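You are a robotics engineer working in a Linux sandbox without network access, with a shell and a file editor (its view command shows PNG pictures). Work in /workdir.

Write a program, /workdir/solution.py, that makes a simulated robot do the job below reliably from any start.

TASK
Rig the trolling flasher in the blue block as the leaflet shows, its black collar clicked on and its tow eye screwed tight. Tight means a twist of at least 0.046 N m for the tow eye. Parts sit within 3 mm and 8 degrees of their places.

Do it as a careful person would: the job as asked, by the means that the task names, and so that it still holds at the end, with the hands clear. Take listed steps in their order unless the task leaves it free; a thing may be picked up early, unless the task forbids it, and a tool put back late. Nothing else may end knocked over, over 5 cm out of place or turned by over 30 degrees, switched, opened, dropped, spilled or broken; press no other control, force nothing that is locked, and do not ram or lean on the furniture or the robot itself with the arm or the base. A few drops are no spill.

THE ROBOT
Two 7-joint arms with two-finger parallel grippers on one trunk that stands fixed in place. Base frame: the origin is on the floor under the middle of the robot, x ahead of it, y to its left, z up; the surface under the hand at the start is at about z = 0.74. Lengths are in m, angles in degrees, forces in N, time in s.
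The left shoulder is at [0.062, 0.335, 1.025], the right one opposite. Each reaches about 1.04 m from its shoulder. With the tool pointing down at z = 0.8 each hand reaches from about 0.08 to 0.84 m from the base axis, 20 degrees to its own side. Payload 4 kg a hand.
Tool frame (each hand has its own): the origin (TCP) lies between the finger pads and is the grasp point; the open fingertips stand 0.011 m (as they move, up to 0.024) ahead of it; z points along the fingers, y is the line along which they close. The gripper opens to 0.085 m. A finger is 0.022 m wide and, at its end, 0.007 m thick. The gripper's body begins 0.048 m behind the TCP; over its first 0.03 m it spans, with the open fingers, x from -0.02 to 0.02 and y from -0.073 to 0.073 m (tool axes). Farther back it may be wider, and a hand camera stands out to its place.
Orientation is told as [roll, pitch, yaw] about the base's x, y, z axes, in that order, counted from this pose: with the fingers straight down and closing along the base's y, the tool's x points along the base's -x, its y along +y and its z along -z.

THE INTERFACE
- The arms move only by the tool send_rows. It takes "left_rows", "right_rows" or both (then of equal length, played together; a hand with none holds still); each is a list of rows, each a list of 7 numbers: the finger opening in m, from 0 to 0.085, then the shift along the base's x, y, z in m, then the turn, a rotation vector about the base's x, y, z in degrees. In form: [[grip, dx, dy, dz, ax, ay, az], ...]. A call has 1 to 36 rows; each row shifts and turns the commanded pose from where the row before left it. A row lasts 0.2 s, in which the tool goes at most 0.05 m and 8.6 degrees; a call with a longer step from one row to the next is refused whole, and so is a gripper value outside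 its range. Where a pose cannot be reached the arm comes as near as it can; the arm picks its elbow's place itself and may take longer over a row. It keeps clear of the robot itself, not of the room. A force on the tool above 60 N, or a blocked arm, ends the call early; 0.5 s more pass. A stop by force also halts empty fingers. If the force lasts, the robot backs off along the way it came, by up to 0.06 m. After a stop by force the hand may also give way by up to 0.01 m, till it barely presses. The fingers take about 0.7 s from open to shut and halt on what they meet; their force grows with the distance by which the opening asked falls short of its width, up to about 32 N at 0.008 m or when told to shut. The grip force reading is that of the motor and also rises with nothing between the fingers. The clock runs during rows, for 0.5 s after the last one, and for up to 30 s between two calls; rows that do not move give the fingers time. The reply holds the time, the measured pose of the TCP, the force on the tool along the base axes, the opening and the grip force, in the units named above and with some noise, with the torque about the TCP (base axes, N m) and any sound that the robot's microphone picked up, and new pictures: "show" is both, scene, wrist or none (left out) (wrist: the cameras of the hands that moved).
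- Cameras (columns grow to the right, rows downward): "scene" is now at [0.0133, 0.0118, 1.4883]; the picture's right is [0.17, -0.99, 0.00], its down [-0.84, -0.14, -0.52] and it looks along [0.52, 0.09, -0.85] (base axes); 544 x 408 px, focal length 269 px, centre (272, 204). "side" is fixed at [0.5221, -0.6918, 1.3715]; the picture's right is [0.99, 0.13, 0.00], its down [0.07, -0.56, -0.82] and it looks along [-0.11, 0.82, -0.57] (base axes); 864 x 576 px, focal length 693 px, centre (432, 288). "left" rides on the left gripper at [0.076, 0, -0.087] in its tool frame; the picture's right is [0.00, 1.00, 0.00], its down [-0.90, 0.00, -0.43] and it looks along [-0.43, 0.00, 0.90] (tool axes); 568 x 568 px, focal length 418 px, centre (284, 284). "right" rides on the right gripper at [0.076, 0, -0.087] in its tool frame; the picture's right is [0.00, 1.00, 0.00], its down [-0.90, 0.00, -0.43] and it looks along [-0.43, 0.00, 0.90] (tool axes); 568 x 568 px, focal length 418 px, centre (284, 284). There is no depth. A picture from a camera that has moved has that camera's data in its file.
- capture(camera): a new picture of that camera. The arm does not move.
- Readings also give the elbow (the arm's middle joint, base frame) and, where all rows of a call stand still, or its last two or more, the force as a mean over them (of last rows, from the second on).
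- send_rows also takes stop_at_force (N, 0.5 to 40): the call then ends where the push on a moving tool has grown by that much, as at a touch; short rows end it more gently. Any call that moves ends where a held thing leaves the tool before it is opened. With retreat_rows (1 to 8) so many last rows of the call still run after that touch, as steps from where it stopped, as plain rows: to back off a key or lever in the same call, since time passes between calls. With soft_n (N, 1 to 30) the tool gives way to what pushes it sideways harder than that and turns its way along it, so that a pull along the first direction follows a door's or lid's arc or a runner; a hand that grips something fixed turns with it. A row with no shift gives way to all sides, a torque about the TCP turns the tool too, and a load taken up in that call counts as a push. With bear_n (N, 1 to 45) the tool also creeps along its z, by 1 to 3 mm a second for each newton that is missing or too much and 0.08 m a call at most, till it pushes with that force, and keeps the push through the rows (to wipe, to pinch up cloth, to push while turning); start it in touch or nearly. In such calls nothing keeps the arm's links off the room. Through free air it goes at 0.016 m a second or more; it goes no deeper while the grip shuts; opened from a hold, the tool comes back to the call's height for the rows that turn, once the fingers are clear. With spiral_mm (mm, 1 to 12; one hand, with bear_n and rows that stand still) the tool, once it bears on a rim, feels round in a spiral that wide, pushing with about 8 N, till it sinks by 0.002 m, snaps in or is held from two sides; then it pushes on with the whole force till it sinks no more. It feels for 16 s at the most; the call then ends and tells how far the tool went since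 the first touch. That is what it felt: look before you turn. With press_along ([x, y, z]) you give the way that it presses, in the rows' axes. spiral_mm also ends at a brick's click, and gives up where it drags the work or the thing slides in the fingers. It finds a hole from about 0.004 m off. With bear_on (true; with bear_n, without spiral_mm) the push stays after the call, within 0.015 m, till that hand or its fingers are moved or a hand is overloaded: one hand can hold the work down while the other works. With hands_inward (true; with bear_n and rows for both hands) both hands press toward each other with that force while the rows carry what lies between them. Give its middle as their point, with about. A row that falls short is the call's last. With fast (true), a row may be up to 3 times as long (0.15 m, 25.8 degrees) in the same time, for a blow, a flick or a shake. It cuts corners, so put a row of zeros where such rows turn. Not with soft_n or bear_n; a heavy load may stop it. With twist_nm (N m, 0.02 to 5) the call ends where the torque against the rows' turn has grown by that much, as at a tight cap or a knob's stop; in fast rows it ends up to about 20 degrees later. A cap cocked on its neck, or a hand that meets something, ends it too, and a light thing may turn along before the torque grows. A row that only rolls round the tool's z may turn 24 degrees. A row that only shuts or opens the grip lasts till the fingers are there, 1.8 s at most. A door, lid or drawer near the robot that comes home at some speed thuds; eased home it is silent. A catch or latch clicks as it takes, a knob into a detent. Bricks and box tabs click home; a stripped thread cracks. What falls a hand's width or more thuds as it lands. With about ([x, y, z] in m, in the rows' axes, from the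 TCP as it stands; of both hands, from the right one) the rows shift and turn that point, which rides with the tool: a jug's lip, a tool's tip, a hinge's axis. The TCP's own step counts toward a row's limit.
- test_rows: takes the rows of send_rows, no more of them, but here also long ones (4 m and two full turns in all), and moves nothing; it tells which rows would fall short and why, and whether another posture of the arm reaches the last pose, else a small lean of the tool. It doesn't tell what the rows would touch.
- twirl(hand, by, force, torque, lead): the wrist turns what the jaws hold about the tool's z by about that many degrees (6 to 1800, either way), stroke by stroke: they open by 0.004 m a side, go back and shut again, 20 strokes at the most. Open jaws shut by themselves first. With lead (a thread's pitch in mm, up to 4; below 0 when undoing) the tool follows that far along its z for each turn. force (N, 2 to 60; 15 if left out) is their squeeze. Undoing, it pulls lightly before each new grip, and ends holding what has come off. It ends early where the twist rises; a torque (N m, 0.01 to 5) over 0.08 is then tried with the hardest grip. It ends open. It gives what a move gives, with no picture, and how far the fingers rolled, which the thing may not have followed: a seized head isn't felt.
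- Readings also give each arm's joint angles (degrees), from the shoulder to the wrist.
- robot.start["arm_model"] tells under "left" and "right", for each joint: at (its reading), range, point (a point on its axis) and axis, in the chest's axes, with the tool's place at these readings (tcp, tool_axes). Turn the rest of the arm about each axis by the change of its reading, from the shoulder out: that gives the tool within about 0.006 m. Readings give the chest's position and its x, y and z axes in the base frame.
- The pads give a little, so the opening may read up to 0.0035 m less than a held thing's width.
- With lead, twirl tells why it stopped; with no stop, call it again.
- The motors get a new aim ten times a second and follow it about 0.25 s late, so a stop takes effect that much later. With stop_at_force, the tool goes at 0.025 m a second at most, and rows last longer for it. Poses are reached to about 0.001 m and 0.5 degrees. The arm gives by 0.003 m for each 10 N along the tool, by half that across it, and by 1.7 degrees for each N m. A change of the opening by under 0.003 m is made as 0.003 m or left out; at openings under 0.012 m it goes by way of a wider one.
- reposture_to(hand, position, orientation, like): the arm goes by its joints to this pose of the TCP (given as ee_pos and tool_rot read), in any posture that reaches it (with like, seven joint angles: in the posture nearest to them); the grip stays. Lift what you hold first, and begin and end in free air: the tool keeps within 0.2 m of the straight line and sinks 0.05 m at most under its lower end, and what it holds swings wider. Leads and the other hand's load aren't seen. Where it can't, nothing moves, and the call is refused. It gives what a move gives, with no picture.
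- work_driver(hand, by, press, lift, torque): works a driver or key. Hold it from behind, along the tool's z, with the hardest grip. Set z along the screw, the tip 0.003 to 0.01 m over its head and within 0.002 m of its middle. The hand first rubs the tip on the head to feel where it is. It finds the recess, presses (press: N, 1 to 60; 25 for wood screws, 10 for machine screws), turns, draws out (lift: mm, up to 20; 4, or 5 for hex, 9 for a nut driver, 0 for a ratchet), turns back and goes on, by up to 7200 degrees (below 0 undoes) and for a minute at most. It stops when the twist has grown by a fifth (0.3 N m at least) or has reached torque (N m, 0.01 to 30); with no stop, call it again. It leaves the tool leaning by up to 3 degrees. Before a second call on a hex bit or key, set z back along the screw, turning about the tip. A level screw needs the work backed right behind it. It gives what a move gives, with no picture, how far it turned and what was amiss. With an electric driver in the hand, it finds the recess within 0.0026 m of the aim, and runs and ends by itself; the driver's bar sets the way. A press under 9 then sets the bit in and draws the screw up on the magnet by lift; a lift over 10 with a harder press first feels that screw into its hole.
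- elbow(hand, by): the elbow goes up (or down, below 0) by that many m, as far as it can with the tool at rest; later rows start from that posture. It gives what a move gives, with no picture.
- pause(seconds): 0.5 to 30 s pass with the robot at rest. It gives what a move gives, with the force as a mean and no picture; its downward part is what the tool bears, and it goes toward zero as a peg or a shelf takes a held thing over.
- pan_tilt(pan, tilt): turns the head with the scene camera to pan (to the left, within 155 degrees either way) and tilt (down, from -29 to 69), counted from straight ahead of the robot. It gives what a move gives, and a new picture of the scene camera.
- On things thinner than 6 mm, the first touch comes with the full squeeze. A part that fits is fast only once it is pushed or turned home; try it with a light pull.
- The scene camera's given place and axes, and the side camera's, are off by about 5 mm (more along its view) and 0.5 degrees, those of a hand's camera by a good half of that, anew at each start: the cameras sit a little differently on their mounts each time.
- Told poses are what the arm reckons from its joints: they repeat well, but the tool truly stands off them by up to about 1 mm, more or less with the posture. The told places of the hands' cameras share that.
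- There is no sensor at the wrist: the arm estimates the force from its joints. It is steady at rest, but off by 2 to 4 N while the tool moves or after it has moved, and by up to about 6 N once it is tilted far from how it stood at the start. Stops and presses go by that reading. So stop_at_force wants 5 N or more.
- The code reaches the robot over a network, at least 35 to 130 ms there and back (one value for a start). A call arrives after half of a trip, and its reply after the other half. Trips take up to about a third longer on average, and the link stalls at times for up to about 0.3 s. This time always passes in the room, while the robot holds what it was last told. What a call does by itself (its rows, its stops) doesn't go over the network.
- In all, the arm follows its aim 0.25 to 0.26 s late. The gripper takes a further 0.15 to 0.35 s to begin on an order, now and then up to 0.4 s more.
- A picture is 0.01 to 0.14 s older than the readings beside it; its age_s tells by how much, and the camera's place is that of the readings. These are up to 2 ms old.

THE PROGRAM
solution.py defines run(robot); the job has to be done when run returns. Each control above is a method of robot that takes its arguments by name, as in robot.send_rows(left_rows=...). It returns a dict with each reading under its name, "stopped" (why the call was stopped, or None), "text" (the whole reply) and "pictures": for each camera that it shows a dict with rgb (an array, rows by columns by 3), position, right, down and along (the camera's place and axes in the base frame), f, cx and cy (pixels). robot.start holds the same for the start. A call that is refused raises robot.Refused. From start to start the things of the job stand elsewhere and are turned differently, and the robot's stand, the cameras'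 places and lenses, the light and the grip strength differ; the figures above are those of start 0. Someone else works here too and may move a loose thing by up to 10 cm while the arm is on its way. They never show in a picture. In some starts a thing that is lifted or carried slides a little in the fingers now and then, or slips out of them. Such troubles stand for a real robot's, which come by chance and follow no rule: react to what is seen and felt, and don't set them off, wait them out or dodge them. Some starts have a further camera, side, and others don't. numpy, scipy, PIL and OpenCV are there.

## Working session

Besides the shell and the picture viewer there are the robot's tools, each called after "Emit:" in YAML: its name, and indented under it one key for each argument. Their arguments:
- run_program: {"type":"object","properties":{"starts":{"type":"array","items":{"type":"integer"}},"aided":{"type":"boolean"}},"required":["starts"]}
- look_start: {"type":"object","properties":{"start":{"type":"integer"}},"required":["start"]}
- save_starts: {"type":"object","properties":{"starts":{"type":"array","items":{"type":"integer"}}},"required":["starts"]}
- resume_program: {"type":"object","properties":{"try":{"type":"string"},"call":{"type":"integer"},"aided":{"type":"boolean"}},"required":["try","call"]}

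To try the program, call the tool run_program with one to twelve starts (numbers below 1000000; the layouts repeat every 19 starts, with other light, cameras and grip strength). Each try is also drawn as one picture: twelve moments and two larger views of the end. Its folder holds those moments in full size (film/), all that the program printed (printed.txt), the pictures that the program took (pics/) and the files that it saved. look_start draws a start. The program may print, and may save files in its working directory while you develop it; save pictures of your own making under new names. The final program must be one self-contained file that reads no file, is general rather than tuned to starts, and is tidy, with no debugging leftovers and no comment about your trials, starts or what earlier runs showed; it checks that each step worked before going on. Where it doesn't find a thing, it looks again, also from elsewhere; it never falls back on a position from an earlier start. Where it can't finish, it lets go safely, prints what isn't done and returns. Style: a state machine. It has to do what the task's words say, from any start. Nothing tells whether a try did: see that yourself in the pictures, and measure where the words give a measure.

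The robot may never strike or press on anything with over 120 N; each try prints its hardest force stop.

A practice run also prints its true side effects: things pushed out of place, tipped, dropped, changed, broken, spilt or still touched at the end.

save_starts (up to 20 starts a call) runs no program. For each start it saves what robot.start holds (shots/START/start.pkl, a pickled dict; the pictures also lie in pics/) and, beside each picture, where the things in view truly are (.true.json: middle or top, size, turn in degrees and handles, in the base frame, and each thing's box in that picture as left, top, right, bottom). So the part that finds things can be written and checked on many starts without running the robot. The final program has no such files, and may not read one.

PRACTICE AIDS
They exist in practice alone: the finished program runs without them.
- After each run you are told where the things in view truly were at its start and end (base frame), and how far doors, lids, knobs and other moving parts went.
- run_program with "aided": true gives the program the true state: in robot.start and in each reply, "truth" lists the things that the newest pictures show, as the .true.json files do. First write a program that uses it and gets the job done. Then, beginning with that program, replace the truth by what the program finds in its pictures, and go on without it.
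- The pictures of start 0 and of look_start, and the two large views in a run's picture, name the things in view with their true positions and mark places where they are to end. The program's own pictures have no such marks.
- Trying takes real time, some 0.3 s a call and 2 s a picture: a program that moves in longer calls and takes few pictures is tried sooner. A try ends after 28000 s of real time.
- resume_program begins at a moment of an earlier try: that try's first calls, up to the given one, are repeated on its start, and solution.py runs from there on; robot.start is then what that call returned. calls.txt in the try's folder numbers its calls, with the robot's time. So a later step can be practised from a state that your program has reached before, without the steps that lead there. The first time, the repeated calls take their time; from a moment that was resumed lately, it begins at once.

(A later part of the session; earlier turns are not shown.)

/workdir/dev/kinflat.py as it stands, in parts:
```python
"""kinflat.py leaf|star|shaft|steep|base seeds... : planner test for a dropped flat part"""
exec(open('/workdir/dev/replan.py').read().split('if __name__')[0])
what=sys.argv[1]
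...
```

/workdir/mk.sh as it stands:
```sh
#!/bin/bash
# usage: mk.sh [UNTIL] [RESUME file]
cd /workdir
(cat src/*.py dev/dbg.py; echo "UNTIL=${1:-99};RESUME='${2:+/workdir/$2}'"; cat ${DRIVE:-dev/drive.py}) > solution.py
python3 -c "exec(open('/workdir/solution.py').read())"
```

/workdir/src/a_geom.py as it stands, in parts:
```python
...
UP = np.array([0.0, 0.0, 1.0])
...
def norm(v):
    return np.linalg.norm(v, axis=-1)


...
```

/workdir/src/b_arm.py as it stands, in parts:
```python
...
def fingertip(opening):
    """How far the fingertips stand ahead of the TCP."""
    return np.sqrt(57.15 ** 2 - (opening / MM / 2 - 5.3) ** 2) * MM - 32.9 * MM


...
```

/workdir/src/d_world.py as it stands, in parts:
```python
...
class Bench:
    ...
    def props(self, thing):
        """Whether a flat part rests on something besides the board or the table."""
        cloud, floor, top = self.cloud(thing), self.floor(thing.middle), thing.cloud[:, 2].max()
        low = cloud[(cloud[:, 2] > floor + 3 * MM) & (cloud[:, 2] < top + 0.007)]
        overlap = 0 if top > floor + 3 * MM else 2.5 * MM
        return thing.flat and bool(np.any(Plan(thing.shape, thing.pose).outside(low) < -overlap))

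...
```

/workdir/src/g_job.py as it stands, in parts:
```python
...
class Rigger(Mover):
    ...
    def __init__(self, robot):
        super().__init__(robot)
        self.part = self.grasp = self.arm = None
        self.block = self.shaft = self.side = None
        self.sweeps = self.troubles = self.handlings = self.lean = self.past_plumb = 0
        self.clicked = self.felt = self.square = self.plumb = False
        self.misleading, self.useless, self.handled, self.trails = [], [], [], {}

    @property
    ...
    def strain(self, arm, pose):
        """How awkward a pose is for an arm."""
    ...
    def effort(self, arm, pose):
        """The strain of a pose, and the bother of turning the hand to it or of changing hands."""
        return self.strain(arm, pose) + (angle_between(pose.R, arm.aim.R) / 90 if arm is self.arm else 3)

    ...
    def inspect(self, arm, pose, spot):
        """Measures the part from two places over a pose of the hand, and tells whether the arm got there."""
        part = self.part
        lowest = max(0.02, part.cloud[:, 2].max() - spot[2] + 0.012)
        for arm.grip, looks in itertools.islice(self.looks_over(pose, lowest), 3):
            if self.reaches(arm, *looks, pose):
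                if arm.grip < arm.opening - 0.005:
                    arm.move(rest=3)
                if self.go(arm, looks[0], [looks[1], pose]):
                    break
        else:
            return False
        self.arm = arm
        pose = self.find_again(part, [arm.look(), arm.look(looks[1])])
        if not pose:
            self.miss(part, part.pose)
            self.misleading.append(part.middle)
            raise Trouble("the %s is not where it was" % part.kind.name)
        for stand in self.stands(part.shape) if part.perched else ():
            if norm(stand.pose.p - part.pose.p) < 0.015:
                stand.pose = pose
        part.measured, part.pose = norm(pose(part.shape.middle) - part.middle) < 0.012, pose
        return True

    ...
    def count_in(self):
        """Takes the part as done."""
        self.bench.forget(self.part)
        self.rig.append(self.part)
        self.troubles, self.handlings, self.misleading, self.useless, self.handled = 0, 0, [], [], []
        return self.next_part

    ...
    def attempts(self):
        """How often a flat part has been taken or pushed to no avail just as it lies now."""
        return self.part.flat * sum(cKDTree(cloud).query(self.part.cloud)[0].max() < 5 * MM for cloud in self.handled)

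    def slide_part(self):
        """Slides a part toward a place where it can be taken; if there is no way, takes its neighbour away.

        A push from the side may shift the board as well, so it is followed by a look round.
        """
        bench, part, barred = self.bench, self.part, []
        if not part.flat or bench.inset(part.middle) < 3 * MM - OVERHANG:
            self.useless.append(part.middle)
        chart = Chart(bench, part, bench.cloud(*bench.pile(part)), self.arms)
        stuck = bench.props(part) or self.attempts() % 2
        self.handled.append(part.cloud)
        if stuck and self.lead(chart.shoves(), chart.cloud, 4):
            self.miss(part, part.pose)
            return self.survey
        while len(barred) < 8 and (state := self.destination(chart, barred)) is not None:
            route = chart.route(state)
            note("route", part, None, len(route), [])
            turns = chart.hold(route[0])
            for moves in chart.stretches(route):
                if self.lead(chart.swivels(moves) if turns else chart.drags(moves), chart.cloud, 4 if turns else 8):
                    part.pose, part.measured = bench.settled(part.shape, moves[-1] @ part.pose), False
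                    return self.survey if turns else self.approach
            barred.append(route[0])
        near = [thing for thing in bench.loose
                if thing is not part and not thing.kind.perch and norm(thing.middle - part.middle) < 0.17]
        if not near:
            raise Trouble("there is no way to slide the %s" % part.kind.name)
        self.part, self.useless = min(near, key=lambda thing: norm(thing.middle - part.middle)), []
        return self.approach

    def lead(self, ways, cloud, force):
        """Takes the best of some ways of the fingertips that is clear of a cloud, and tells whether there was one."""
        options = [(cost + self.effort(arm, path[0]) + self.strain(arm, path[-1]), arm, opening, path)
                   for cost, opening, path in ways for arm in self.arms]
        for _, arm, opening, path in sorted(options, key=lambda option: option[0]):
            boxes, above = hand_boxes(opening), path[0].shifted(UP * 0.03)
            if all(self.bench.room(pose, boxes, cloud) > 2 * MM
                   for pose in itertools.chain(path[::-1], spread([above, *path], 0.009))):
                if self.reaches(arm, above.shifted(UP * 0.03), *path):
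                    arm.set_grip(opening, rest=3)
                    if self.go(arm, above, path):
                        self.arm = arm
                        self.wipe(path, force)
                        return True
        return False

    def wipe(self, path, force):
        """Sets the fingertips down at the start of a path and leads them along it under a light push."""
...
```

```bash
cd /workdir && python3 - <<'EOF'
import sys
sys.path.insert(0,'/workdir/dev'); from sub import sub
sub('g_job.py','''        self.misleading, self.useless, self.handled, self.trails = [], [], [], {}
''','''        self.misleading, self.useless, self.handled, self.wiped, self.trails = [], [], [], [], {}
''')
sub('g_job.py','''        self.troubles, self.handlings, self.misleading, self.useless, self.handled = 0, 0, [], [], []
''','''        self.troubles, self.handlings, self.misleading, self.useless, self.handled, self.wiped = 0, 0, [], [], [], []
''')
sub('g_job.py','''        stuck = bench.props(part) or self.attempts() % 2
''','''        stuck = (bench.props(part) + self.attempts()) % 2
''')
sub('g_job.py','''        """Takes the best of some ways of the fingertips that is clear of a cloud, and tells whether there was one."""
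        options = [(cost + self.effort(arm, path[0]) + self.strain(arm, path[-1]), arm, opening, path)
                   for cost, opening, path in ways for arm in self.arms]
        for _, arm, opening, path in sorted(options, key=lambda option: option[0]):
''','''        """Takes the best of some ways of the fingertips that is clear of a cloud, and tells whether there was one.

        A way that has been taken before is the last resort.
        """
        options = []
        for cost, opening, path in ways:
            ends = np.r_[path[0](UP * fingertip(opening)), path[-1](UP * fingertip(opening))]
            cost += 30 * sum(norm(ends - each) < 0.02 for each in self.wiped)
            options += [(cost + self.effort(arm, path[0]) + self.strain(arm, path[-1]), arm, opening, path, ends)
                        for arm in self.arms]
        for _, arm, opening, path, ends in sorted(options, key=lambda option: option[0]):
''')
sub('g_job.py','''                        self.arm = arm
                        self.wipe(path, force)
''','''                        self.arm = arm
                        self.wiped.append(ends)
                        self.wipe(path, force)
''')
EOF
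cat dev/kinflat.py | head -40; cat dev/d41.py; cat dev/dbg.py | head -80; ls runs/045_start223 runs/045_start220
```

```text
"""kinflat.py leaf|star|shaft|steep|base seeds... : planner test for a dropped flat part"""
exec(open('/workdir/dev/replan.py').read().split('if __name__')[0])
what=sys.argv[1]
def forward(job,n):
    while len(job.rig)<n:
        due=sorted([t for t in job.bench.loose if job.is_due(t)],key=lambda t:-job.from_block(t.middle))[0];job.part=due
        if due.shape is SHAFT: due.pose=Pose(job.block.pose(UP*(BLOCK.height-TAB_DEPTH)),job.block.pose.R);job.shaft=due
        elif due.shape is LEAF: due.slot=len(job.rigged(LEAF));due.pose=job.leaf_seat(due.slot)
        else: due.pose=Pose(job.shaft.pose(UP*job.seat_height()),job.block.pose.R)
        job.count_in()
for seed in map(int,sys.argv[2:]):
    rng=np.random.default_rng(seed);r,job=make(seed%19);b=job.bench
    forward(job,{'star':4,'shaft':0}.get(what,12));n0=len(job.rig)
    part=sorted([t for t in b.loose if job.is_due(t)],key=lambda t:-job.from_block(t.middle))[0];src=part.middle;part.fallen=True
    for _ in range(9999):
        s=rng.uniform(0,1)**2;xy=src*(1-s)+job.block.pose.p*s+np.r_[rng.normal(0,.04,2),0];z=BOARD_Z
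        R={'leaf':spin(rng.uniform(0,360))@pitch(90)@spin(rng.choice([90,-90])),'star':spin(rng.uniform(0,90)),'shaft':spin(rng.normal(-90,25))@pitch(91)@spin(90+rng.uniform(-42,42)),
           'steep':spin(rng.uniform(0,360))@turn([rng.uniform(-.7,.7),0,0])@pitch(rng.uniform(40,140)),'base':spin(rng.normal(0,5)+rng.choice([0,180]))@pitch(90)@spin(rng.choice([90,-90]))}[what]
        if what=='base': xy=src+[rng.normal(0,.008),rng.choice([-.0225,.0225]),0];z+=.006
        part.pose=part.shape.resting(R,xy,z);c=b.cloud(part);c=c[c[:,2]>BOARD_Z+.0085*(what=='base')]
        if b.inset(xy)>.012 and cKDTree(c).query(part.cloud)[0].min()>(.002 if what=='base' else .005) and job.from_block(xy)>.07: break
    job.part=part;job.arm=job.arms[0];print(seed,'n=%d'%n0,end=' ');play(job,job.approach)

import builtins
def print(*a,**k):
    builtins.print(*a,**k)
    if 'file' not in k: say('!!',*a)
def run(robot):
    robot=Counted(robot)
    if RESUME:
        robot.n=int(RESUME[-7:-3]);job,state=load_state(RESUME,robot);job.get_bearings=state
    else: job=Rigger(robot)
    try: job.run()
    except SystemExit: pass
    except Exception:
        import traceback;print(traceback.format_exc()[-900:])

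LIMIT=1000
def now(self): return max(a.reply['t'] for a in self.arms)
def is_due(self,thing): return thing.kind.name==self.todo[0]
def advance(self,why):
    print('EXPERIMENT',self.todo[0],why,'t',now(self));self.todo=self.todo[1:];self.dropped=False
    self.troubles=self.handlings=0;self.misleading=[];self.useless=[];self.trails={}
def next_part(self):
    if not hasattr(self,'todo'):
        self.rng=np.random.default_rng(int(abs(self.bench.board.p[0])*1e6));self.dropped=False
        self.todo=['leaf']*4
        self.shaft=Thing(KINDS['shaft'],self.block.pose)
    if self.troubles>=6:
        k=self.todo[0];advance(self,'GIVEN UP');self.todo=[x for x in self.todo if x!=k]
    if not self.todo or now(self)>LIMIT and not self.dropped or now(self)>LIMIT+350: return self.finish
    due=sorted([t for t in self.bench.loose if self.is_due(t)],key=lambda t:(t.perched,-self.from_block(t.middle)))
    if not due or self.dropped and len(due)<ORDER.count(self.todo[0]): raise Trouble('not to be seen')
    if self.dropped and due[0].perched: advance(self,'fell back');return self.next_part
    self.part=due[0]
    return self.approach
def place(self):
    if not (self.grasp.final and self.is_due(self.part)): return self.lay_aside()
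    arm=self.arm
    note('held',Thing(self.part.kind,arm.held),None,0,[arm.look().in_hand()])
    if self.dropped:
        advance(self,'RECOVERED')
        if not self.todo or not self.is_due(self.part) or now(self)>LIMIT: return self.give_back
    r=self.rng.uniform
    off=[r(-.04,.015),r(.0,.2),r(0,.1)] if self.part.shape is LEAF else [r(-.09,.02),r(-.13,-.03),0]
    self.leave(arm);self.go(arm,arm.aim.shifted(off))
    self.dropped=True;print('DROP',self.part.kind.name,np.round(off,3),'t',now(self))
    arm.load=None
    arm.set_grip(arm.width+.008,rest=3);arm.slide(UP*.02,step=.01);arm.set_grip(0,rest=3)
    arm.lost=arm.pose@arm.held
    raise Trouble('dropped on purpose')
def give_back(self):
    st=self.put_back()
    if st==self.set_down: self.set_down()
    self.part.fallen=self.part.fallen and st==self.set_down
    return self.next_part
Rigger.place=place;Rigger.next_part=next_part;Rigger.is_due=is_due;Rigger.give_back=give_back
_ck=checkpoint
def checkpoint(job,state):
    _ck(job,state)
    if now(job)>LIMIT+450: raise SystemExit
LIMIT=480


# ---- development helpers
import pickle, os, io
np.set_printoptions(precision=4,suppress=True,linewidth=160)
def say(*a):
    print(*a,file=open('log.txt','a'))
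def keep(view,name):
    cv2.imwrite(name+'.png',view.rgb[...,::-1])
    pickle.dump(dict(f=view.f,cx=view.centre[0]+.5,cy=view.centre[1]+.5,cam=(view.camera.p,view.camera.R),tool=None if view.tool is None else (view.tool.p,view.tool.R),opening=view.opening),open(name+'.pkl','wb'))
def loadv(name):
    name=name[:-4] if name[-4:] in('.png','.pkl') else name
    d=pickle.load(open(name+'.pkl','rb'));d['rgb']=cv2.imread(name+'.png')[...,::-1].copy()
    return View(d,Pose(*d['cam']),d['tool'] and Pose(*d['tool']),d['opening'])
_n=[0]
def note(tag,thing,prior,share,views):
    _n[0]+=1
    if thing is None:
        say('#%03d'%_n[0],tag,'NOTHING')
        for i,v in enumerate(views): keep(v,'v%03d%s_%s_nothing'%(_n[0],'abcdefghijklmnopqrstuvwxyz'[i],tag))
        return
    k=thing.kind;h=UP*k.hold
    d='' if prior is None else 'd %s rot %s'%(np.round((thing.pose(h)-prior(h))/MM,1),np.round(np.degrees(rotvec(thing.pose.R@prior.R.T)),1))
    say('#%03d'%_n[0],tag,k.name,np.round(thing.pose(h),4),'lean %.1f yaw %.1f'%(lean(thing.pose.axis),thing.pose.yaw),d,'share %.3f'%share,truth_of(tag,thing))
    for i,v in enumerate(views):
        name='v%03d%s_%s_%s'%(_n[0],'abcdefghijklmnopqrstuvwxyz'[i],tag.replace(' ',''),k.name.replace(' ',''))
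        keep(v,name);pickle.dump((k.name,thing.pose.p,thing.pose.R,None if prior is None else (prior.p,prior.R)),open(name+'.fit','wb'))
_T={}
_NAMES={'green rig bead':'green bead','red rig bead':'red bead','rotor leaf':'leaf','flasher shaft':'shaft','star collar':'collar'}
def truth_of(tag,thing):
    try:
        pose=_T['arm'].pose@thing.pose if tag in('held','slid') else thing.pose
        name='shaft' if thing.kind.name=='rod' else thing.kind.name
        m=pose(KINDS[name].shape.middle)
        c=[t for t in _T.get('truth') or [] if _NAMES.get(t['name'],t['name'])==name and 'centre' in t]
        if not c or tag=='survey': return ''
        t=min(c,key=lambda t:norm(m-t['centre']))
        return 'TRUE err %s tilt %s yaw %s'%(np.round((m-t['centre'])/MM,1),t.get('tilt'),t.get('yaw'))
    except Exception as e: return repr(e)
def log(a,tag='',tgt=None):
    r=a.reply;n=a.name;_T['arm']=a
    say('   ',tag,n[0],'t',r['t'],np.round(a.pose.p,4),np.round(hand_angles(a.pose.R)).astype(int),'F',r[n+'_force'],'o',r[n+'_opening'],'' if tgt is None else np.round((a.pose.p-tgt.p)*1000,1),(r.get('stopped') or '')[:40],extra(r))
def extra(r):
    return ' | '.join(l for l in r.get('text','').splitlines() if not l.startswith(('t:','left_','right_','chest','head pan','stopped','hardest')) and 'joints allow' not in l)[:200]
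class Counted:
    def __init__(s,robot,n=0): s._r=robot;s.n=n;s.start=robot.start;s.Refused=robot.Refused
    def __getattr__(s,k):
        f=getattr(s._r,k)
        def g(**kw):
            try: r=f(**kw)
            except s.Refused as e:
                say('    [REFUSED %s]'%k,str(e)[:300],{a:np.round(b,2).tolist() if isinstance(b,list) else b for a,b in kw.items() if 'rows' not in a});raise
            s.n+=1
            if r.get('pictures') and r.get('truth'):
                _T['truth']=r['truth'];pickle.dump((s.n,r.get('t'),r['truth']),open('truth.log','ab'))
            if k in('send_rows','reposture_to','elbow','twirl'):
                pickle.dump((s.n,k,kw,{a:b for a,b in r.items() if a not in('pictures','truth')}),open('moves.log','ab'))
                if r['stopped'] and 'as much as was asked' not in r['stopped']: say('    [STOP %d]'%s.n,r['stopped'][:200],r['left_elbow'],r['right_elbow'])
                if 'heard' in r['text']: say('    [%d t=%s]'%(s.n,r['t']),[l for l in r['text'].splitlines() if 'heard' in l])
            return r
        return g
_SHAPES=lambda:{**{k:v for k,v in globals().items() if isinstance(v,Shape)},**{'stand%d'%i:v for i,v in enumerate(STANDS.values())}}
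class _P(pickle.Pickler):
    def persistent_id(s,o):
        if isinstance(o,Counted): return ('robot',)
        if isinstance(o,Kind) and o.name in KINDS: return ('kind',o.name)
        if isinstance(o,Shape):
            for k,v in _SHAPES().items():
                if v is o: return ('s',k)
        if isinstance(o,type) and globals().get(o.__name__) is o: return ('g',o.__name__)
def checkpoint(job,state):
    if state is None: return
    job._state=state.__name__;job._n=_n[0]
    for a in job.arms: a.reply={k:v for k,v in a.reply.items() if k not in('pictures','truth','arm_model')}
    _P(open('ck_%04d.st'%job.robot.n,'wb')).dump(job)
    say('== ck',job.robot.n,state.__name__,len(job.rig),job.part and job.part.kind.name,'t',max(a.reply['t'] for a in job.arms))
    if len(job.rig)>=UNTIL: raise SystemExit
def load_state(path,robot):
    class U(pickle.Unpickler):
        def persistent_load(s,i): return robot if i[0]=='robot' else KINDS[i[1]] if i[0]=='kind' else _SHAPES()[i[1]] if i[0]=='s' else globals().get(i[1],Rigger)
runs/045_start220:
calls.txt
ck_0000.st
ck_0016.st
ck_0019.st
ck_0032.st
ck_0034.st
ck_0052.st
ck_0055.st
ck_0063.st
ck_0066.st
ck_0074.st
ck_0077.st
ck_0085.st
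ck_0088.st
ck_0099.st
ck_0102.st
ck_0117.st
ck_0139.st
ck_0143.st
ck_0152.st
ck_0155.st
ck_0163.st
ck_0180.st
ck_0184.st
ck_0195.st
ck_0198.st
ck_0201.st
ck_0219.st
ck_0222.st
ck_0230.st
ck_0258.st
ck_0261.st
ck_0263.st
ck_0283.st
ck_0286.st
ck_0294.st
ck_0297.st
ck_0300.st
ck_0311.st
ck_0314.st
ck_0326.st
ck_0343.st
film
film.png
log.txt
moves.log
pics
printed.txt
solution.py
v019a_survey_toweye.fit
v019a_survey_toweye.pkl
v019a_survey_toweye.png
v019b_survey_toweye.fit
v019b_survey_toweye.pkl
v019b_survey_toweye.png
v019c_survey_toweye.fit
v019c_survey_toweye.pkl
v019c_survey_toweye.png
v019d_survey_toweye.fit
v019d_survey_toweye.pkl
v019d_survey_toweye.png
v019e_survey_toweye.fit
v019e_survey_toweye.pkl
v019e_survey_toweye.png
v019f_survey_toweye.fit
v019f_survey_toweye.pkl
v019f_survey_toweye.png
v019g_survey_toweye.fit
v019g_survey_toweye.pkl
v019g_survey_toweye.png
v021a_located_leaf.fit
v021a_located_leaf.pkl
v021a_located_leaf.png
v021b_located_leaf.fit
v021b_located_leaf.pkl
v021b_located_leaf.png
v022a_held_leaf.fit
v022a_held_leaf.pkl
v022a_held_leaf.png
v040a_survey_leaf.fit
v040a_survey_leaf.pkl
v040a_survey_leaf.png
v040b_survey_leaf.fit
v040b_survey_leaf.pkl
v040b_survey_leaf.png
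v040c_survey_leaf.fit
v040c_survey_leaf.pkl
v040c_survey_leaf.png
v040d_survey_leaf.fit
v040d_survey_leaf.pkl
v040d_survey_leaf.png
v040e_survey_leaf.fit
v040e_survey_leaf.pkl
v040e_survey_leaf.png
v040f_survey_leaf.fit
v040f_survey_leaf.pkl
v040f_survey_leaf.png
v040g_survey_leaf.fit
v040g_survey_leaf.pkl
v040g_survey_leaf.png
v040h_survey_leaf.fit
v040h_survey_leaf.pkl
v040h_survey_leaf.png
v041a_located_leaf.fit
v041a_located_leaf.pkl
v041a_located_leaf.png
v041b_located_leaf.fit
v041b_located_leaf.pkl
v041b_located_leaf.png
v043a_located_leaf.fit
v043a_located_leaf.pkl
v043a_located_leaf.png
v043b_located_leaf.fit
v043b_located_leaf.pkl
v043b_located_leaf.png
v045a_located_leaf.fit
v045a_located_leaf.pkl
v045a_located_leaf.png
v045b_located_leaf.fit
v045b_located_leaf.pkl
v045b_located_leaf.png
v047a_located_leaf.fit
v047a_located_leaf.pkl
v047a_located_leaf.png
v047b_located_leaf.fit
v047b_located_leaf.pkl
v047b_located_leaf.png
v049a_located_leaf.fit
v049a_located_leaf.pkl
v049a_located_leaf.png
v049b_located_leaf.fit
v049b_located_leaf.pkl
v049b_located_leaf.png
v069a_survey_leaf.fit
v069a_survey_leaf.pkl
v069a_survey_leaf.png
v069b_survey_leaf.fit
v069b_survey_leaf.pkl
v069b_survey_leaf.png
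v069c_survey_leaf.fit
v069c_survey_leaf.pkl
v069c_survey_leaf.png
v069d_survey_leaf.fit
v069d_survey_leaf.pkl
v069d_survey_leaf.png
v069e_survey_leaf.fit
v069e_survey_leaf.pkl
v069e_survey_leaf.png
v069f_survey_leaf.fit
v069f_survey_leaf.pkl
v069f_survey_leaf.png
v069g_survey_leaf.fit
v069g_survey_leaf.pkl
v069g_survey_leaf.png
v069h_survey_leaf.fit
v069h_survey_leaf.pkl
v069h_survey_leaf.png
v069i_survey_leaf.fit
v069i_survey_leaf.pkl
v069i_survey_leaf.png
v070a_located_leaf.fit
v070a_located_leaf.pkl
v070a_located_leaf.png
v070b_located_leaf.fit
v070b_located_leaf.pkl
v070b_located_leaf.png
v072a_located_leaf.fit
v072a_located_leaf.pkl
v072a_located_leaf.png
v072b_located_leaf.fit
v072b_located_leaf.pkl
v072b_located_leaf.png
v092a_located_leaf.fit
v092a_located_leaf.pkl
v092a_located_leaf.png
v092b_located_leaf.fit
v092b_located_leaf.pkl
v092b_located_leaf.png
v094a_located_leaf.fit
v094a_located_leaf.pkl
v094a_located_leaf.png
v094b_located_leaf.fit
v094b_located_leaf.pkl
v094b_located_leaf.png
v113a_located_leaf.fit
v113a_located_leaf.pkl
v113a_located_leaf.png
v113b_located_leaf.fit
v113b_located_leaf.pkl
v113b_located_leaf.png
v114a_held_leaf.fit
v114a_held_leaf.pkl
v114a_held_leaf.png
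v115a_located_leaf.fit
v115a_located_leaf.pkl
v115a_located_leaf.png
v115b_located_leaf.fit
v115b_located_leaf.pkl
v115b_located_leaf.png
v133a_survey_leaf.fit
v133a_survey_leaf.pkl
v133a_survey_leaf.png
v133b_survey_leaf.fit
v133b_survey_leaf.pkl
v133b_survey_leaf.png
v133c_survey_leaf.fit
v133c_survey_leaf.pkl
v133c_survey_leaf.png
v133d_survey_leaf.fit
v133d_survey_leaf.pkl
v133d_survey_leaf.png
v133e_survey_leaf.fit
v133e_survey_leaf.pkl
v133e_survey_leaf.png
v133f_survey_leaf.fit
v133f_survey_leaf.pkl
v133f_survey_leaf.png
v133g_survey_leaf.fit
v133g_survey_leaf.pkl
v133g_survey_leaf.png
v133h_survey_leaf.fit
v133h_survey_leaf.pkl
v133h_survey_leaf.png
v133i_survey_leaf.fit
v133i_survey_leaf.pkl
v133i_survey_leaf.png
v134a_located_leaf.fit
v134a_located_leaf.pkl
v134a_located_leaf.png
v134b_located_leaf.fit
v134b_located_leaf.pkl
v134b_located_leaf.png
v136a_located_leaf.fit
v136a_located_leaf.pkl
v136a_located_leaf.png
v136b_located_leaf.fit
v136b_located_leaf.pkl
v136b_located_leaf.png
v137a_located_leaf.fit
v137a_located_leaf.pkl
v137a_located_leaf.png
v137b_located_leaf.fit
v137b_located_leaf.pkl
v137b_located_leaf.png
v139a_located_leaf.fit
v139a_located_leaf.pkl
v139a_located_leaf.png
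v139b_located_leaf.fit
v139b_located_leaf.pkl
v139b_located_leaf.png

runs/045_start223:
calls.txt
ck_0000.st
ck_0016.st
ck_0019.st
ck_0029.st
ck_0031.st
ck_0049.st
ck_0052.st
ck_0055.st
ck_0060.st
ck_0095.st
ck_0099.st
ck_0101.st
ck_0121.st
ck_0124.st
ck_0127.st
ck_0130.st
ck_0133.st
ck_0149.st
ck_0152.st
ck_0155.st
ck_0173.st
ck_0176.st
ck_0179.st
ck_0199.st
ck_0202.st
ck_0205.st
ck_0222.st
film
film.png
log.txt
moves.log
pics
printed.txt
solution.py
v019a_survey_toweye.fit
v019a_survey_toweye.pkl
v019a_survey_toweye.png
v019b_survey_toweye.fit
v019b_survey_toweye.pkl
v019b_survey_toweye.png
v019c_survey_toweye.fit
v019c_survey_toweye.pkl
v019c_survey_toweye.png
v019d_survey_toweye.fit
v019d_survey_toweye.pkl
v019d_survey_toweye.png
v019e_survey_toweye.fit
v019e_survey_toweye.pkl
v019e_survey_toweye.png
v019f_survey_toweye.fit
v019f_survey_toweye.pkl
v019f_survey_toweye.png
v019g_survey_toweye.fit
v019g_survey_toweye.pkl
v019g_survey_toweye.png
v021a_located_leaf.fit
v021a_located_leaf.pkl
v021a_located_leaf.png
v021b_located_leaf.fit
v021b_located_leaf.pkl
v021b_located_leaf.png
v022a_held_leaf.fit
v022a_held_leaf.pkl
v022a_held_leaf.png
v040a_survey_leaf.fit
v040a_survey_leaf.pkl
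v040a_survey_leaf.png
v040b_survey_leaf.fit
v040b_survey_leaf.pkl
v040b_survey_leaf.png
v040c_survey_leaf.fit
v040c_survey_leaf.pkl
v040c_survey_leaf.png
v040d_survey_leaf.fit
v040d_survey_leaf.pkl
v040d_survey_leaf.png
v040e_survey_leaf.fit
v040e_survey_leaf.pkl
v040e_survey_leaf.png
v040f_survey_leaf.fit
v040f_survey_leaf.pkl
v040f_survey_leaf.png
v040g_survey_leaf.fit
v040g_survey_leaf.pkl
v040g_survey_leaf.png
v040h_survey_leaf.fit
v040h_survey_leaf.pkl
v040h_survey_leaf.png
v041a_located_leaf.fit
v041a_located_leaf.pkl
v041a_located_leaf.png
v041b_located_leaf.fit
v041b_located_leaf.pkl
v041b_located_leaf.png
v042a_located_leaf.fit
v042a_located_leaf.pkl
v042a_located_leaf.png
v042b_located_leaf.fit
v042b_located_leaf.pkl
v042b_located_leaf.png
v043a_held_leaf.fit
v043a_held_leaf.pkl
v043a_held_leaf.png
v044a_located_leaf.fit
v044a_located_leaf.pkl
v044a_located_leaf.png
v044b_located_leaf.fit
v044b_located_leaf.pkl
v044b_located_leaf.png
v062a_survey_leaf.fit
v062a_survey_leaf.pkl
v062a_survey_leaf.png
v062b_survey_leaf.fit
v062b_survey_leaf.pkl
v062b_survey_leaf.png
v062c_survey_leaf.fit
v062c_survey_leaf.pkl
v062c_survey_leaf.png
v062d_survey_leaf.fit
v062d_survey_leaf.pkl
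v062d_survey_leaf.png
v062e_survey_leaf.fit
v062e_survey_leaf.pkl
v062e_survey_leaf.png
v062f_survey_leaf.fit
v062f_survey_leaf.pkl
v062f_survey_leaf.png
v062g_survey_leaf.fit
v062g_survey_leaf.pkl
v062g_survey_leaf.png
v062h_survey_leaf.fit
v062h_survey_leaf.pkl
v062h_survey_leaf.png
v062i_survey_leaf.fit
v062i_survey_leaf.pkl
v062i_survey_leaf.png
v063a_located_leaf.fit
v063a_located_leaf.pkl
v063a_located_leaf.png
v063b_located_leaf.fit
v063b_located_leaf.pkl
v063b_located_leaf.png
v064a_located_leaf.fit
v064a_located_leaf.pkl
v064a_located_leaf.png
v064b_located_leaf.fit
v064b_located_leaf.pkl
v064b_located_leaf.png
v065a_located_leaf.fit
v065a_located_leaf.pkl
v065a_located_leaf.png
v065b_located_leaf.fit
v065b_located_leaf.pkl
v065b_located_leaf.png
v084a_located_leaf.fit
v084a_located_leaf.pkl
v084a_located_leaf.png
v084b_located_leaf.fit
v084b_located_leaf.pkl
v084b_located_leaf.png
v103a_located_leaf.fit
v103a_located_leaf.pkl
v103a_located_leaf.png
v103b_located_leaf.fit
v103b_located_leaf.pkl
v103b_located_leaf.png
v122a_located_leaf.fit
v122a_located_leaf.pkl
v122a_located_leaf.png
v122b_located_leaf.fit
v122b_located_leaf.pkl
v122b_located_leaf.png
```

```bash
cd /workdir && grep -n "== ck" runs/045_start223/log.txt | head -12; grep -n "== ck.*put_back" runs/045_start220/log.txt; tail -12 dev/dbg.py; (timeout 200 python3 dev/kinflat.py leaf 1 2 3 2>&1 | cut -c1-400)
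```

```text
1:== ck 0 survey 0 None t 0.0
22:== ck 16 next_part 0 None t 53.6
23:== ck 16 approach 0 leaf t 53.6
25:== ck 19 approach 0 leaf t 87.2
26:== ck 19 take 0 leaf t 87.2
32:== ck 29 recover 0 leaf t 101.2
33:== ck 31 survey 0 leaf t 103.8
52:== ck 49 next_part 0 leaf t 148.2
53:== ck 49 approach 0 leaf t 148.2
55:== ck 52 approach 0 leaf t 169.9
57:== ck 55 approach 0 leaf t 184.2
58:== ck 55 take 0 leaf t 184.2
183:== ck 230 put_back 0 leaf t 636.4
    if state is None: return
    job._state=state.__name__;job._n=_n[0]
    for a in job.arms: a.reply={k:v for k,v in a.reply.items() if k not in('pictures','truth','arm_model')}
    _P(open('ck_%04d.st'%job.robot.n,'wb')).dump(job)
    say('== ck',job.robot.n,state.__name__,len(job.rig),job.part and job.part.kind.name,'t',max(a.reply['t'] for a in job.arms))
    if len(job.rig)>=UNTIL: raise SystemExit
def load_state(path,robot):
    class U(pickle.Unpickler):
        def persistent_load(s,i): return robot if i[0]=='robot' else KINDS[i[1]] if i[0]=='kind' else _SHAPES()[i[1]] if i[0]=='s' else globals().get(i[1],Rigger)
    job=U(open(path,'rb')).load();_n[0]=job._n;job.__dict__.setdefault('handled',[])
    return job,getattr(job,job._state)
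UNTIL=99
1 n=12 24s leaf at [ 0.05  -0.104  0.   ] az 57 lean 89: <turn 5> touch r(-87,0) -> [ 0.05 -0.1 ] az 89 (5s) <drag 21> touch r(-30,0) -> [ 0.02 -0.3 ] az 89 (5s) <drag 6> touch r(-29,0) -> [ 0.02 -0.35] az 89 (5s) <drag 6> touch r(-29,0) -> [ 0.02 -0.4 ] az 89 (5s) shut r(-90,3) in 0.0 r(-90,-68) shut r(179,-7) low 0 60 0.5 r(179,-7) in 0.0 r(0,-7) 
2 n=12 44s leaf at [ 0.128 -0.092  0.   ] az 38 lean 89: <turn 8> touch r(-106,0) -> [ 0.13 -0.09] az 99 (7s) <drag 3> touch r(-29,12) -> [ 0.13 -0.11] az 99 (6s) <turn 7> touch r(134,0) -> [ 0.13 -0.11] az 149 (7s) <turn 5> touch r(-175,0) -> [ 0.13 -0.11] az 179 (7s) <drag 5> touch r(60,0) -> [ 0.17 -0.12] az 179 (7s) shut r(0,11) in 0.0 r(-94,-59) shut r(175,-7) low 0 60 0.5 r(175,-7) in 0.0 r(
3 n=12 22s leaf at [-0.027 -0.167  0.   ] az -150 lean 89: <drag 16> touch r(0,0) -> [-0.03 -0.32] az -150 (5s) <turn 14> touch r(-5,0) -> [-0.03 -0.32] az 89 (5s) <drag 9> touch r(-59,0) -> [-0.03 -0.4 ] az 89 (5s) shut r(-90,3) in 0.0 r(-90,-68) shut r(179,-7) in 0.0 r(0,-8) 
```

```bash
cd /workdir && sed -n 55,75p runs/045_start223/log.txt | cut -c1-200; echo; sed -n 175,200p runs/045_start220/log.txt | cut -c1-200; sed -i "s/job.__dict__.setdefault('handled',\[\])/job.__dict__.setdefault('handled',[]);job.__dict__.setdefault('wiped',[])/" dev/dbg.py
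```

```text
== ck 52 approach 0 leaf t 169.9
#042 located leaf [ 0.5855 -0.3654  0.7447] lean 107.6 yaw -87.6 d [ 1.1 -0.2  2. ] rot [ 4.4 -0.3 -1.5] share 0.788 
== ck 55 approach 0 leaf t 184.2
== ck 55 take 0 leaf t 184.2
    shut r t 201.9 [ 0.5637 -0.3687  0.7691] [  3 -24] F [2.4, 1.0, 1.7] o 0.0294 [-0.1 -0.4 -0.1]  
== ck 60 put_back 0 leaf t 203.6
#043 held leaf [ 0.0304 -0.0002  0.0133] lean 96.5 yaw 90.0  share 0.000 
    in 17.2 r t 220.7 [ 0.4595 -0.4274  0.8224] [91 84] F [0.5, -2.5, 2.0] o 0.0294  stopped in row 8 (right hand): the force 
    in 17.3 r t 225.6 [ 0.4596 -0.426   0.8225] [91 84] F [1.5, -1.1, 2.3] o 0.0294  stopped in row 8 (right hand): the force 
    in 9.3 r t 231.8 [ 0.4594 -0.4288  0.8146] [91 84] F [2.0, -2.1, 3.3] o 0.0294  stopped in row 14 (right hand): the forc 
    in 9.7 r t 240.1 [ 0.4598 -0.4278  0.8151] [90 84] F [0.9, 2.0, 2.7] o 0.0294  stopped in row 14 (right hand): the forc 
    in 17.2 r t 250.8 [ 0.4592 -0.4298  0.8224] [90 84] F [1.9, -1.7, 1.0] o 0.0294  stopped in row 8 (right hand): the force 
    in 16.9 r t 260.9 [ 0.4595 -0.4277  0.8222] [91 84] F [0.4, -0.8, 3.9] o 0.0294  stopped in row 8 (right hand): the force 
    in -2.0 r t 268.4 [ 0.46   -0.4307  0.8033] [90 84] F [0.4, -5.3, 4.1] o 0.0294   
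== ck 95 approach 0 leaf t 271.7
#044 located leaf [ 0.4624 -0.4089  0.834 ] lean 0.8 yaw -0.5 d [ 3.2  1.9 -0.1] rot [-1.2  0.5 -1.1] share 0.410 
!! Step 1: the leaf is not where it was.
== ck 99 recover 0 leaf t 283.3
== ck 101 survey 0 leaf t 285.6
#045 kept leaf hood [ 0.2498 -0.392   0.7733] lean 0.0 yaw -3.4  share 0.885 
#046 kept leaf carrier [0.4876 0.0714 0.7847] lean 0.0 yaw 38.0  share 0.750 

#111 kept tow eye [ 0.6681 -0.3217  0.7464] lean 83.7 yaw -117.5  share 0.638 
#112 kept nose cone [ 0.389  -0.31    0.7619] lean 0.0 yaw -0.1  share 0.832 
== ck 219 next_part 0 leaf t 601.0
== ck 219 approach 0 leaf t 601.0
#113 located leaf [ 0.6195 -0.1454  0.7647] lean 69.9 yaw -92.1 d [-0.  -0.1  0.1] rot [-0.1 -0.3  0.2] share 0.799 
== ck 222 approach 0 leaf t 613.4
== ck 222 take 0 leaf t 613.4
    shut r t 634.7 [ 0.6527 -0.1471  0.7701] [-2 10] F [-1.1, -0.3, -0.8] o 0.0295 [ 0.1 -0.4  0.3]  
== ck 230 put_back 0 leaf t 636.4
#114 held leaf [-0.0327 -0.0005 -0.0019] lean 123.2 yaw 90.6  share 0.000 
    in 17.0 r t 651.5 [ 0.5594 -0.4281  0.8226] [-89 -57] F [0.9, -0.3, 1.1] o 0.0295  stopped in row 9 (right hand): the force 
    in 16.7 r t 661.7 [ 0.5598 -0.4294  0.8223] [-89 -57] F [0.3, -0.6, 1.5] o 0.0295  stopped in row 8 (right hand): the force 
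    in 16.7 r t 672.0 [ 0.5593 -0.4267  0.8223] [-89 -57] F [-0.3, -0.4, -0.4] o 0.0295  stopped in row 9 (right hand): the force 
    in -2.2 r t 683.1 [ 0.5587 -0.431   0.8034] [-89 -57] F [1.0, -0.7, 2.9] o 0.0295   
== ck 258 approach 0 leaf t 686.8
#115 located leaf [ 0.5597 -0.4123  0.834 ] lean 1.1 yaw 178.0 d [ 0.8 -0.7 -0. ] rot [ 0.9  0.6 -2.6] share 0.326 
!! Step 1: the leaf is not where it was.
== ck 261 recover 0 leaf t 696.7
== ck 263 survey 0 leaf t 699.0
#116 kept leaf hood [ 0.4681 -0.3723  0.7726] lean 0.0 yaw 0.9  share 0.835 
#117 kept leaf carrier [ 0.3109 -0.0778  0.7774] lean 27.6 yaw 48.5  share 0.840 
#118 kept red bead [0.3403 0.0119 0.7628] lean 0.0 yaw -0.1  share 0.790 
#119 kept red bead [ 0.5381 -0.2114  0.7632] lean 0.0 yaw -0.1  share 0.745 
#120 kept green bead [ 0.4538 -0.2911  0.7636] lean 0.0 yaw -0.1  share 0.873 
#121 kept green bead [0.4345 0.2324 0.7638] lean 0.0 yaw -0.1  share 0.853 
#122 kept disc star [0.5398 0.2002 0.7779] lean 0.0 yaw 0.0  share 0.745 
```

```bash
cd /workdir && sed 's/^LIMIT=480/LIMIT=-100/' dev/d41.py > dev/d42.py && DRIVE=dev/d42.py ./mk.sh 99 runs/045_start223/ck_0060.st && echo ok
```

```text
ok
```

Emit:
resume_program:
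  try: "045_start223"
  call: 60

```text
start 223: the program ran to its end; ended at 286 s after 42 calls; force stops 0; side effects: none; picture: runs/046_start223/film.png
truly, at the start (base frame, m): keel weight middle [0.253, -0.231, 0.766], turned 121.0 degrees; green rig bead middle [0.383, -0.007, 0.763], turned 78.0 degrees; star bush middle [0.317, 0.333, 0.75], turned -68.0 degrees; disc star middle [0.44, 0.2, 0.779], turned -90.0 degrees; red rig bead middle [0.371, 0.218, 0.763], turned 6.0 degrees; leaf carrier middle [0.488, 0.071, 0.775], turned 38.0 degrees; core tube middle [0.475, -0.215, 0.783], turned -90.0 degrees; rotor leaf middle [0.461, -0.275, 0.804], turned 0.0 degrees; rotor leaf middle [0.461, -0.32, 0.804], turned 0.0 degrees; rotor leaf middle [0.461, -0.365, 0.804], turned 0.0 degrees; rotor leaf middle [0.461, -0.41, 0.804], turned 0.0 degrees; leaf hood middle [0.251, -0.392, 0.767], turned -112.0 degrees; red rig bead middle [0.499, -0.024, 0.763], turned 148.0 degrees; nose cone middle [0.29, -0.31, 0.765], turned -90.0 degrees; green rig bead middle [0.288, -0.031, 0.763], turned 137.0 degrees; flasher shaft middle [0.35, -0.076, 0.772], turned 0.0 degrees
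truly, at the end (base frame, m): keel weight middle [0.253, -0.231, 0.766], turned 121.0 degrees; green rig bead middle [0.383, -0.007, 0.763], turned 78.0 degrees; star bush middle [0.317, 0.333, 0.75], turned -68.0 degrees; disc star middle [0.44, 0.2, 0.779], turned -90.0 degrees; red rig bead middle [0.371, 0.218, 0.763], turned 6.0 degrees; leaf carrier middle [0.488, 0.071, 0.775], turned 38.0 degrees; core tube middle [0.475, -0.215, 0.783], turned -90.0 degrees; rotor leaf middle [0.461, -0.275, 0.804], turned 0.0 degrees; rotor leaf middle [0.461, -0.32, 0.804], turned 0.0 degrees; rotor leaf middle [0.461, -0.365, 0.804], turned 0.0 degrees; rotor leaf middle [0.461, -0.41, 0.804], turned 0.0 degrees; leaf hood middle [0.251, -0.392, 0.767], turned -112.0 degrees; red rig bead middle [0.499, -0.024, 0.763], turned 148.0 degrees; nose cone middle [0.29, -0.31, 0.766], turned -90.0 degrees; green rig bead middle [0.288, -0.031, 0.763], turned 137.0 degrees; flasher shaft middle [0.35, -0.076, 0.772], turned 0.0 degrees
EXPERIMENT leaf RECOVERED t 268.7
Not done: shaft, keel weight, green bead, star bush, disc star, collar, red bead, leaf carrier, core tube, leaf, leaf, leaf, leaf, leaf hood, red bead, nose cone, green bead, tow eye, setting the star and the rotor square, standing the shaft plumb.
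```

```bash
cd /workdir && python3 dev/strip.py && cp solution.py dev/bak/final_047.py && rm -rf dev/bak/src_047 && cp -r src dev/bak/src_047 && wc solution.py && awk 'length>120' solution.py | wc -l && grep -n "log(\|note(\|checkpoint\|open(" solution.py | head
```

```text
unused in edges 571 {'eye'}
unused in edges 593 {'eye'}
undefined set()
2999 lines; 0 over 120; 37 dropped
  2998  18873 154328 solution.py
0
1069:    r, g, b = np.moveaxis(np.log(np.asarray(rgb, np.float32) + 6), -1, 0)
1377:        red = np.concatenate([np.log(sample(view.rgb, view.project(points))[..., 0] + 6.0) for view in views], axis=1)
```

Emit:
run_program:
  starts: [148,149,150,151]

```text
start 148: the program ran to its end; ended at 1576 s after 563 calls; force stops 0; side effects: none; picture: runs/047_start148/film.png
truly, at the start (base frame, m): keel weight middle [0.416, 0.287, 0.766], turned -103.0 degrees; green rig bead middle [0.39, 0.156, 0.763], turned 115.0 degrees; star bush middle [0.49, 0.182, 0.767], turned 59.0 degrees; disc star middle [0.59, 0.2, 0.779], turned -90.0 degrees; red rig bead middle [0.499, 0.073, 0.763], turned 25.0 degrees; leaf carrier middle [0.591, 0.023, 0.775], turned -177.0 degrees; core tube middle [0.625, -0.215, 0.783], turned -90.0 degrees; rotor leaf middle [0.611, -0.275, 0.804], turned 0.0 degrees; rotor leaf middle [0.611, -0.32, 0.804], turned 0.0 degrees; rotor leaf middle [0.611, -0.365, 0.804], turned 0.0 degrees; rotor leaf middle [0.611, -0.41, 0.804], turned 0.0 degrees; leaf hood middle [0.405, -0.151, 0.767], turned 51.0 degrees; red rig bead middle [0.513, -0.311, 0.763], turned 116.0 degrees; nose cone middle [0.44, -0.31, 0.766], turned -90.0 degrees; green rig bead middle [0.663, -0.173, 0.763], turned -137.0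 degrees; flasher shaft middle [0.5, -0.076, 0.772], turned 0.0 degrees
truly, at the end (base frame, m): keel weight middle [0.575, -0.09, 0.795], turned -131.0 degrees; green rig bead middle [0.574, -0.09, 0.969], turned 149.0 degrees; star bush middle [0.575, -0.09, 0.822], turned 56.0 degrees; disc star middle [0.575, -0.09, 0.821], turned -87.0 degrees; red rig bead middle [0.575, -0.09, 0.835], turned 39.0 degrees; leaf carrier middle [0.574, -0.09, 0.857], turned -176.0 degrees; core tube middle [0.574, -0.09, 0.9], turned -95.0 degrees; rotor leaf middle [0.596, -0.088, 0.884], turned 4.0 degrees; rotor leaf middle [0.552, -0.092, 0.884], turned -176.0 degrees; rotor leaf middle [0.576, -0.113, 0.884], turned -86.0 degrees; rotor leaf middle [0.572, -0.069, 0.884], turned 94.0 degrees; leaf hood middle [0.574, -0.09, 0.929], turned 69.0 degrees; red rig bead middle [0.574, -0.09, 0.944], turned 124.0 degrees; nose cone middle [0.574, -0.09, 0.956], turned -74.0 degrees; green rig bead middle [0.575, -0.09, 0.808], turned 175.0 degrees; flasher shaft middle [0.575, -0.09, 0.873], turned 90.0 degrees
The flasher is rigged.

start 149: the program ran to its end; ended at 1613 s after 557 calls; force stops 0; side effects: none; picture: runs/047_start149/film.png
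truly, at the start (base frame, m): keel weight middle [0.249, -0.055, 0.766], turned -79.0 degrees; green rig bead middle [0.228, 0.305, 0.745], turned 165.0 degrees; star bush middle [0.319, 0.203, 0.767], turned 94.0 degrees; disc star middle [0.44, 0.25, 0.779], turned -90.0 degrees; red rig bead middle [0.336, 0.32, 0.763], turned -47.0 degrees; leaf carrier middle [0.455, 0.115, 0.775], turned -90.0 degrees; core tube middle [0.475, -0.165, 0.783], turned -90.0 degrees; rotor leaf middle [0.461, -0.225, 0.804], turned 0.0 degrees; rotor leaf middle [0.461, -0.27, 0.804], turned 0.0 degrees; rotor leaf middle [0.461, -0.315, 0.804], turned 0.0 degrees; rotor leaf middle [0.461, -0.36, 0.804], turned 0.0 degrees; leaf hood middle [0.229, -0.181, 0.765], turned -178.0 degrees; red rig bead middle [0.296, -0.04, 0.763], turned 15.0 degrees; nose cone middle [0.29, -0.26, 0.765], turned -90.0 degrees; green rig bead middle [0.417, -0.267, 0.763], turned -54.0 degrees; flasher shaft middle [0.35, -0.026, 0.772], turned 0.0 degrees
truly, at the end (base frame, m): keel weight middle [0.425, -0.04, 0.795], turned -51.0 degrees; green rig bead middle [0.425, -0.04, 0.969], turned -163.0 degrees; star bush middle [0.425, -0.04, 0.822], turned 90.0 degrees; disc star middle [0.426, -0.04, 0.821], turned -90.0 degrees; red rig bead middle [0.425, -0.04, 0.944], turned -72.0 degrees; leaf carrier middle [0.425, -0.04, 0.857], turned -1.0 degrees; core tube middle [0.425, -0.039, 0.9], turned -172.0 degrees; rotor leaf middle [0.403, -0.04, 0.884], turned 179.0 degrees; rotor leaf middle [0.426, -0.062, 0.884], turned -91.0 degrees; rotor leaf middle [0.447, -0.041, 0.884], turned -2.0 degrees; rotor leaf middle [0.426, -0.018, 0.884], turned 89.0 degrees; leaf hood middle [0.426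, -0.04, 0.929], turned 103.0 degrees; red rig bead middle [0.425, -0.039, 0.835], turned 170.0 degrees; nose cone middle [0.425, -0.04, 0.956], turned -82.0 degrees; green rig bead middle [0.425, -0.04, 0.808], turned -119.0 degrees; flasher shaft middle [0.425, -0.04, 0.873], turned -92.0 degrees
The flasher is rigged.

start 150: the program ran to its end; ended at 1593 s after 529 calls; force stops 0; side effects: none; picture: runs/047_start150/film.png
truly, at the start (base frame, m): keel weight middle [0.291, 0.105, 0.766], turned 102.0 degrees; green rig bead middle [0.31, 0.16, 0.763], turned -54.0 degrees; star bush middle [0.29, 0.016, 0.767], turned 121.0 degrees; disc star middle [0.49, 0.3, 0.779], turned -90.0 degrees; red rig bead middle [0.399, 0.346, 0.763], turned 119.0 degrees; leaf carrier middle [0.289, 0.23, 0.775], turned 89.0 degrees; core tube middle [0.525, -0.115, 0.783], turned -90.0 degrees; rotor leaf middle [0.511, -0.175, 0.804], turned 0.0 degrees; rotor leaf middle [0.511, -0.22, 0.804], turned 0.0 degrees; rotor leaf middle [0.511, -0.265, 0.804], turned 0.0 degrees; rotor leaf middle [0.511, -0.31, 0.804], turned 0.0 degrees; leaf hood middle [0.336, -0.326, 0.767], turned -80.0 degrees; red rig bead middle [0.557, -0.221, 0.763], turned 8.0 degrees; nose cone middle [0.34, -0.21, 0.765], turned -90.0 degrees; green rig bead middle [0.562, 0.005, 0.763], turned -148.0 degrees; flasher shaft middle [0.4, 0.024, 0.772], turned 0.0 degrees
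truly, at the end (base frame, m): keel weight middle [0.474, 0.01, 0.795], turned 142.0 degrees; green rig bead middle [0.475, 0.011, 0.969], turned -87.0 degrees; star bush middle [0.475, 0.011, 0.822], turned 84.0 degrees; disc star middle [0.474, 0.011, 0.821], turned -88.0 degrees; red rig bead middle [0.475, 0.01, 0.944], turned -33.0 degrees; leaf carrier middle [0.475, 0.011, 0.857], turned 88.0 degrees; core tube middle [0.475, 0.011, 0.9], turned -14.0 degrees; rotor leaf middle [0.454, 0.012, 0.884], turned 178.0 degrees; rotor leaf middle [0.476, -0.012, 0.884], turned -92.0 degrees; rotor leaf middle [0.476, 0.032, 0.884], turned 88.0 degrees; rotor leaf middle [0.496, 0.011, 0.884], turned -2.0 degrees; leaf hood middle [0.475, 0.01, 0.929], turned -72.0 degrees; red rig bead middle [0.474, 0.01, 0.835], turned -39.0 degrees; nose cone middle [0.475, 0.011, 0.956], turned -82.0 degrees; green rig bead middle [0.475, 0.011, 0.808], turned -161.0 degrees; flasher shaft middle [0.475, 0.01, 0.873], turned -92.0 degrees
Step 7: the red bead is not where it was.
The flasher is rigged.

start 151: the program ran to its end; ended at 1469 s after 504 calls; force stops 0; side effects: none; picture: runs/047_start151/film.png
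truly, at the start (base frame, m): keel weight middle [0.317, 0.431, 0.766], turned -28.0 degrees; green rig bead middle [0.294, 0.319, 0.763], turned 123.0 degrees; star bush middle [0.348, 0.219, 0.767], turned 19.0 degrees; disc star middle [0.49, 0.35, 0.779], turned -90.0 degrees; red rig bead middle [0.388, 0.353, 0.763], turned -158.0 degrees; leaf carrier middle [0.542, 0.227, 0.775], turned -117.0 degrees; core tube middle [0.525, -0.065, 0.783], turned -90.0 degrees; rotor leaf middle [0.511, -0.125, 0.804], turned 0.0 degrees; rotor leaf middle [0.511, -0.17, 0.804], turned 0.0 degrees; rotor leaf middle [0.511, -0.215, 0.804], turned 0.0 degrees; rotor leaf middle [0.511, -0.26, 0.804], turned 0.0 degrees; leaf hood middle [0.312, -0.271, 0.767], turned 89.0 degrees; red rig bead middle [0.412, -0.063, 0.763], turned -78.0 degrees; nose cone middle [0.34, -0.16, 0.766], turned -90.0 degrees; green rig bead middle [0.471, -0.092, 0.763], turned -45.0 degrees; flasher shaft middle [0.4, 0.074, 0.772], turned 0.0 degrees
truly, at the end (base frame, m): keel weight middle [0.475, 0.06, 0.795], turned -120.0 degrees; green rig bead middle [0.477, 0.06, 0.969], turned 108.0 degrees; star bush middle [0.476, 0.06, 0.822], turned 10.0 degrees; disc star middle [0.476, 0.061, 0.821], turned -88.0 degrees; red rig bead middle [0.477, 0.06, 0.944], turned -155.0 degrees; leaf carrier middle [0.476, 0.06, 0.857], turned -91.0 degrees; core tube middle [0.476, 0.06, 0.9], turned -27.0 degrees; rotor leaf middle [0.476, 0.082, 0.884], turned 89.0 degrees; rotor leaf middle [0.455, 0.06, 0.884], turned 179.0 degrees; rotor leaf middle [0.477, 0.038, 0.884], turned -91.0 degrees; rotor leaf middle [0.499, 0.06, 0.884], turned -1.0 degrees; leaf hood middle [0.476, 0.06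, 0.929], turned 116.0 degrees; red rig bead middle [0.476, 0.06, 0.835], turned -140.0 degrees; nose cone middle [0.477, 0.06, 0.956], turned -80.0 degrees; green rig bead middle [0.476, 0.06, 0.808], turned -110.0 degrees; flasher shaft middle [0.476, 0.06, 0.873], turned -91.0 degrees
The flasher is rigged.
```

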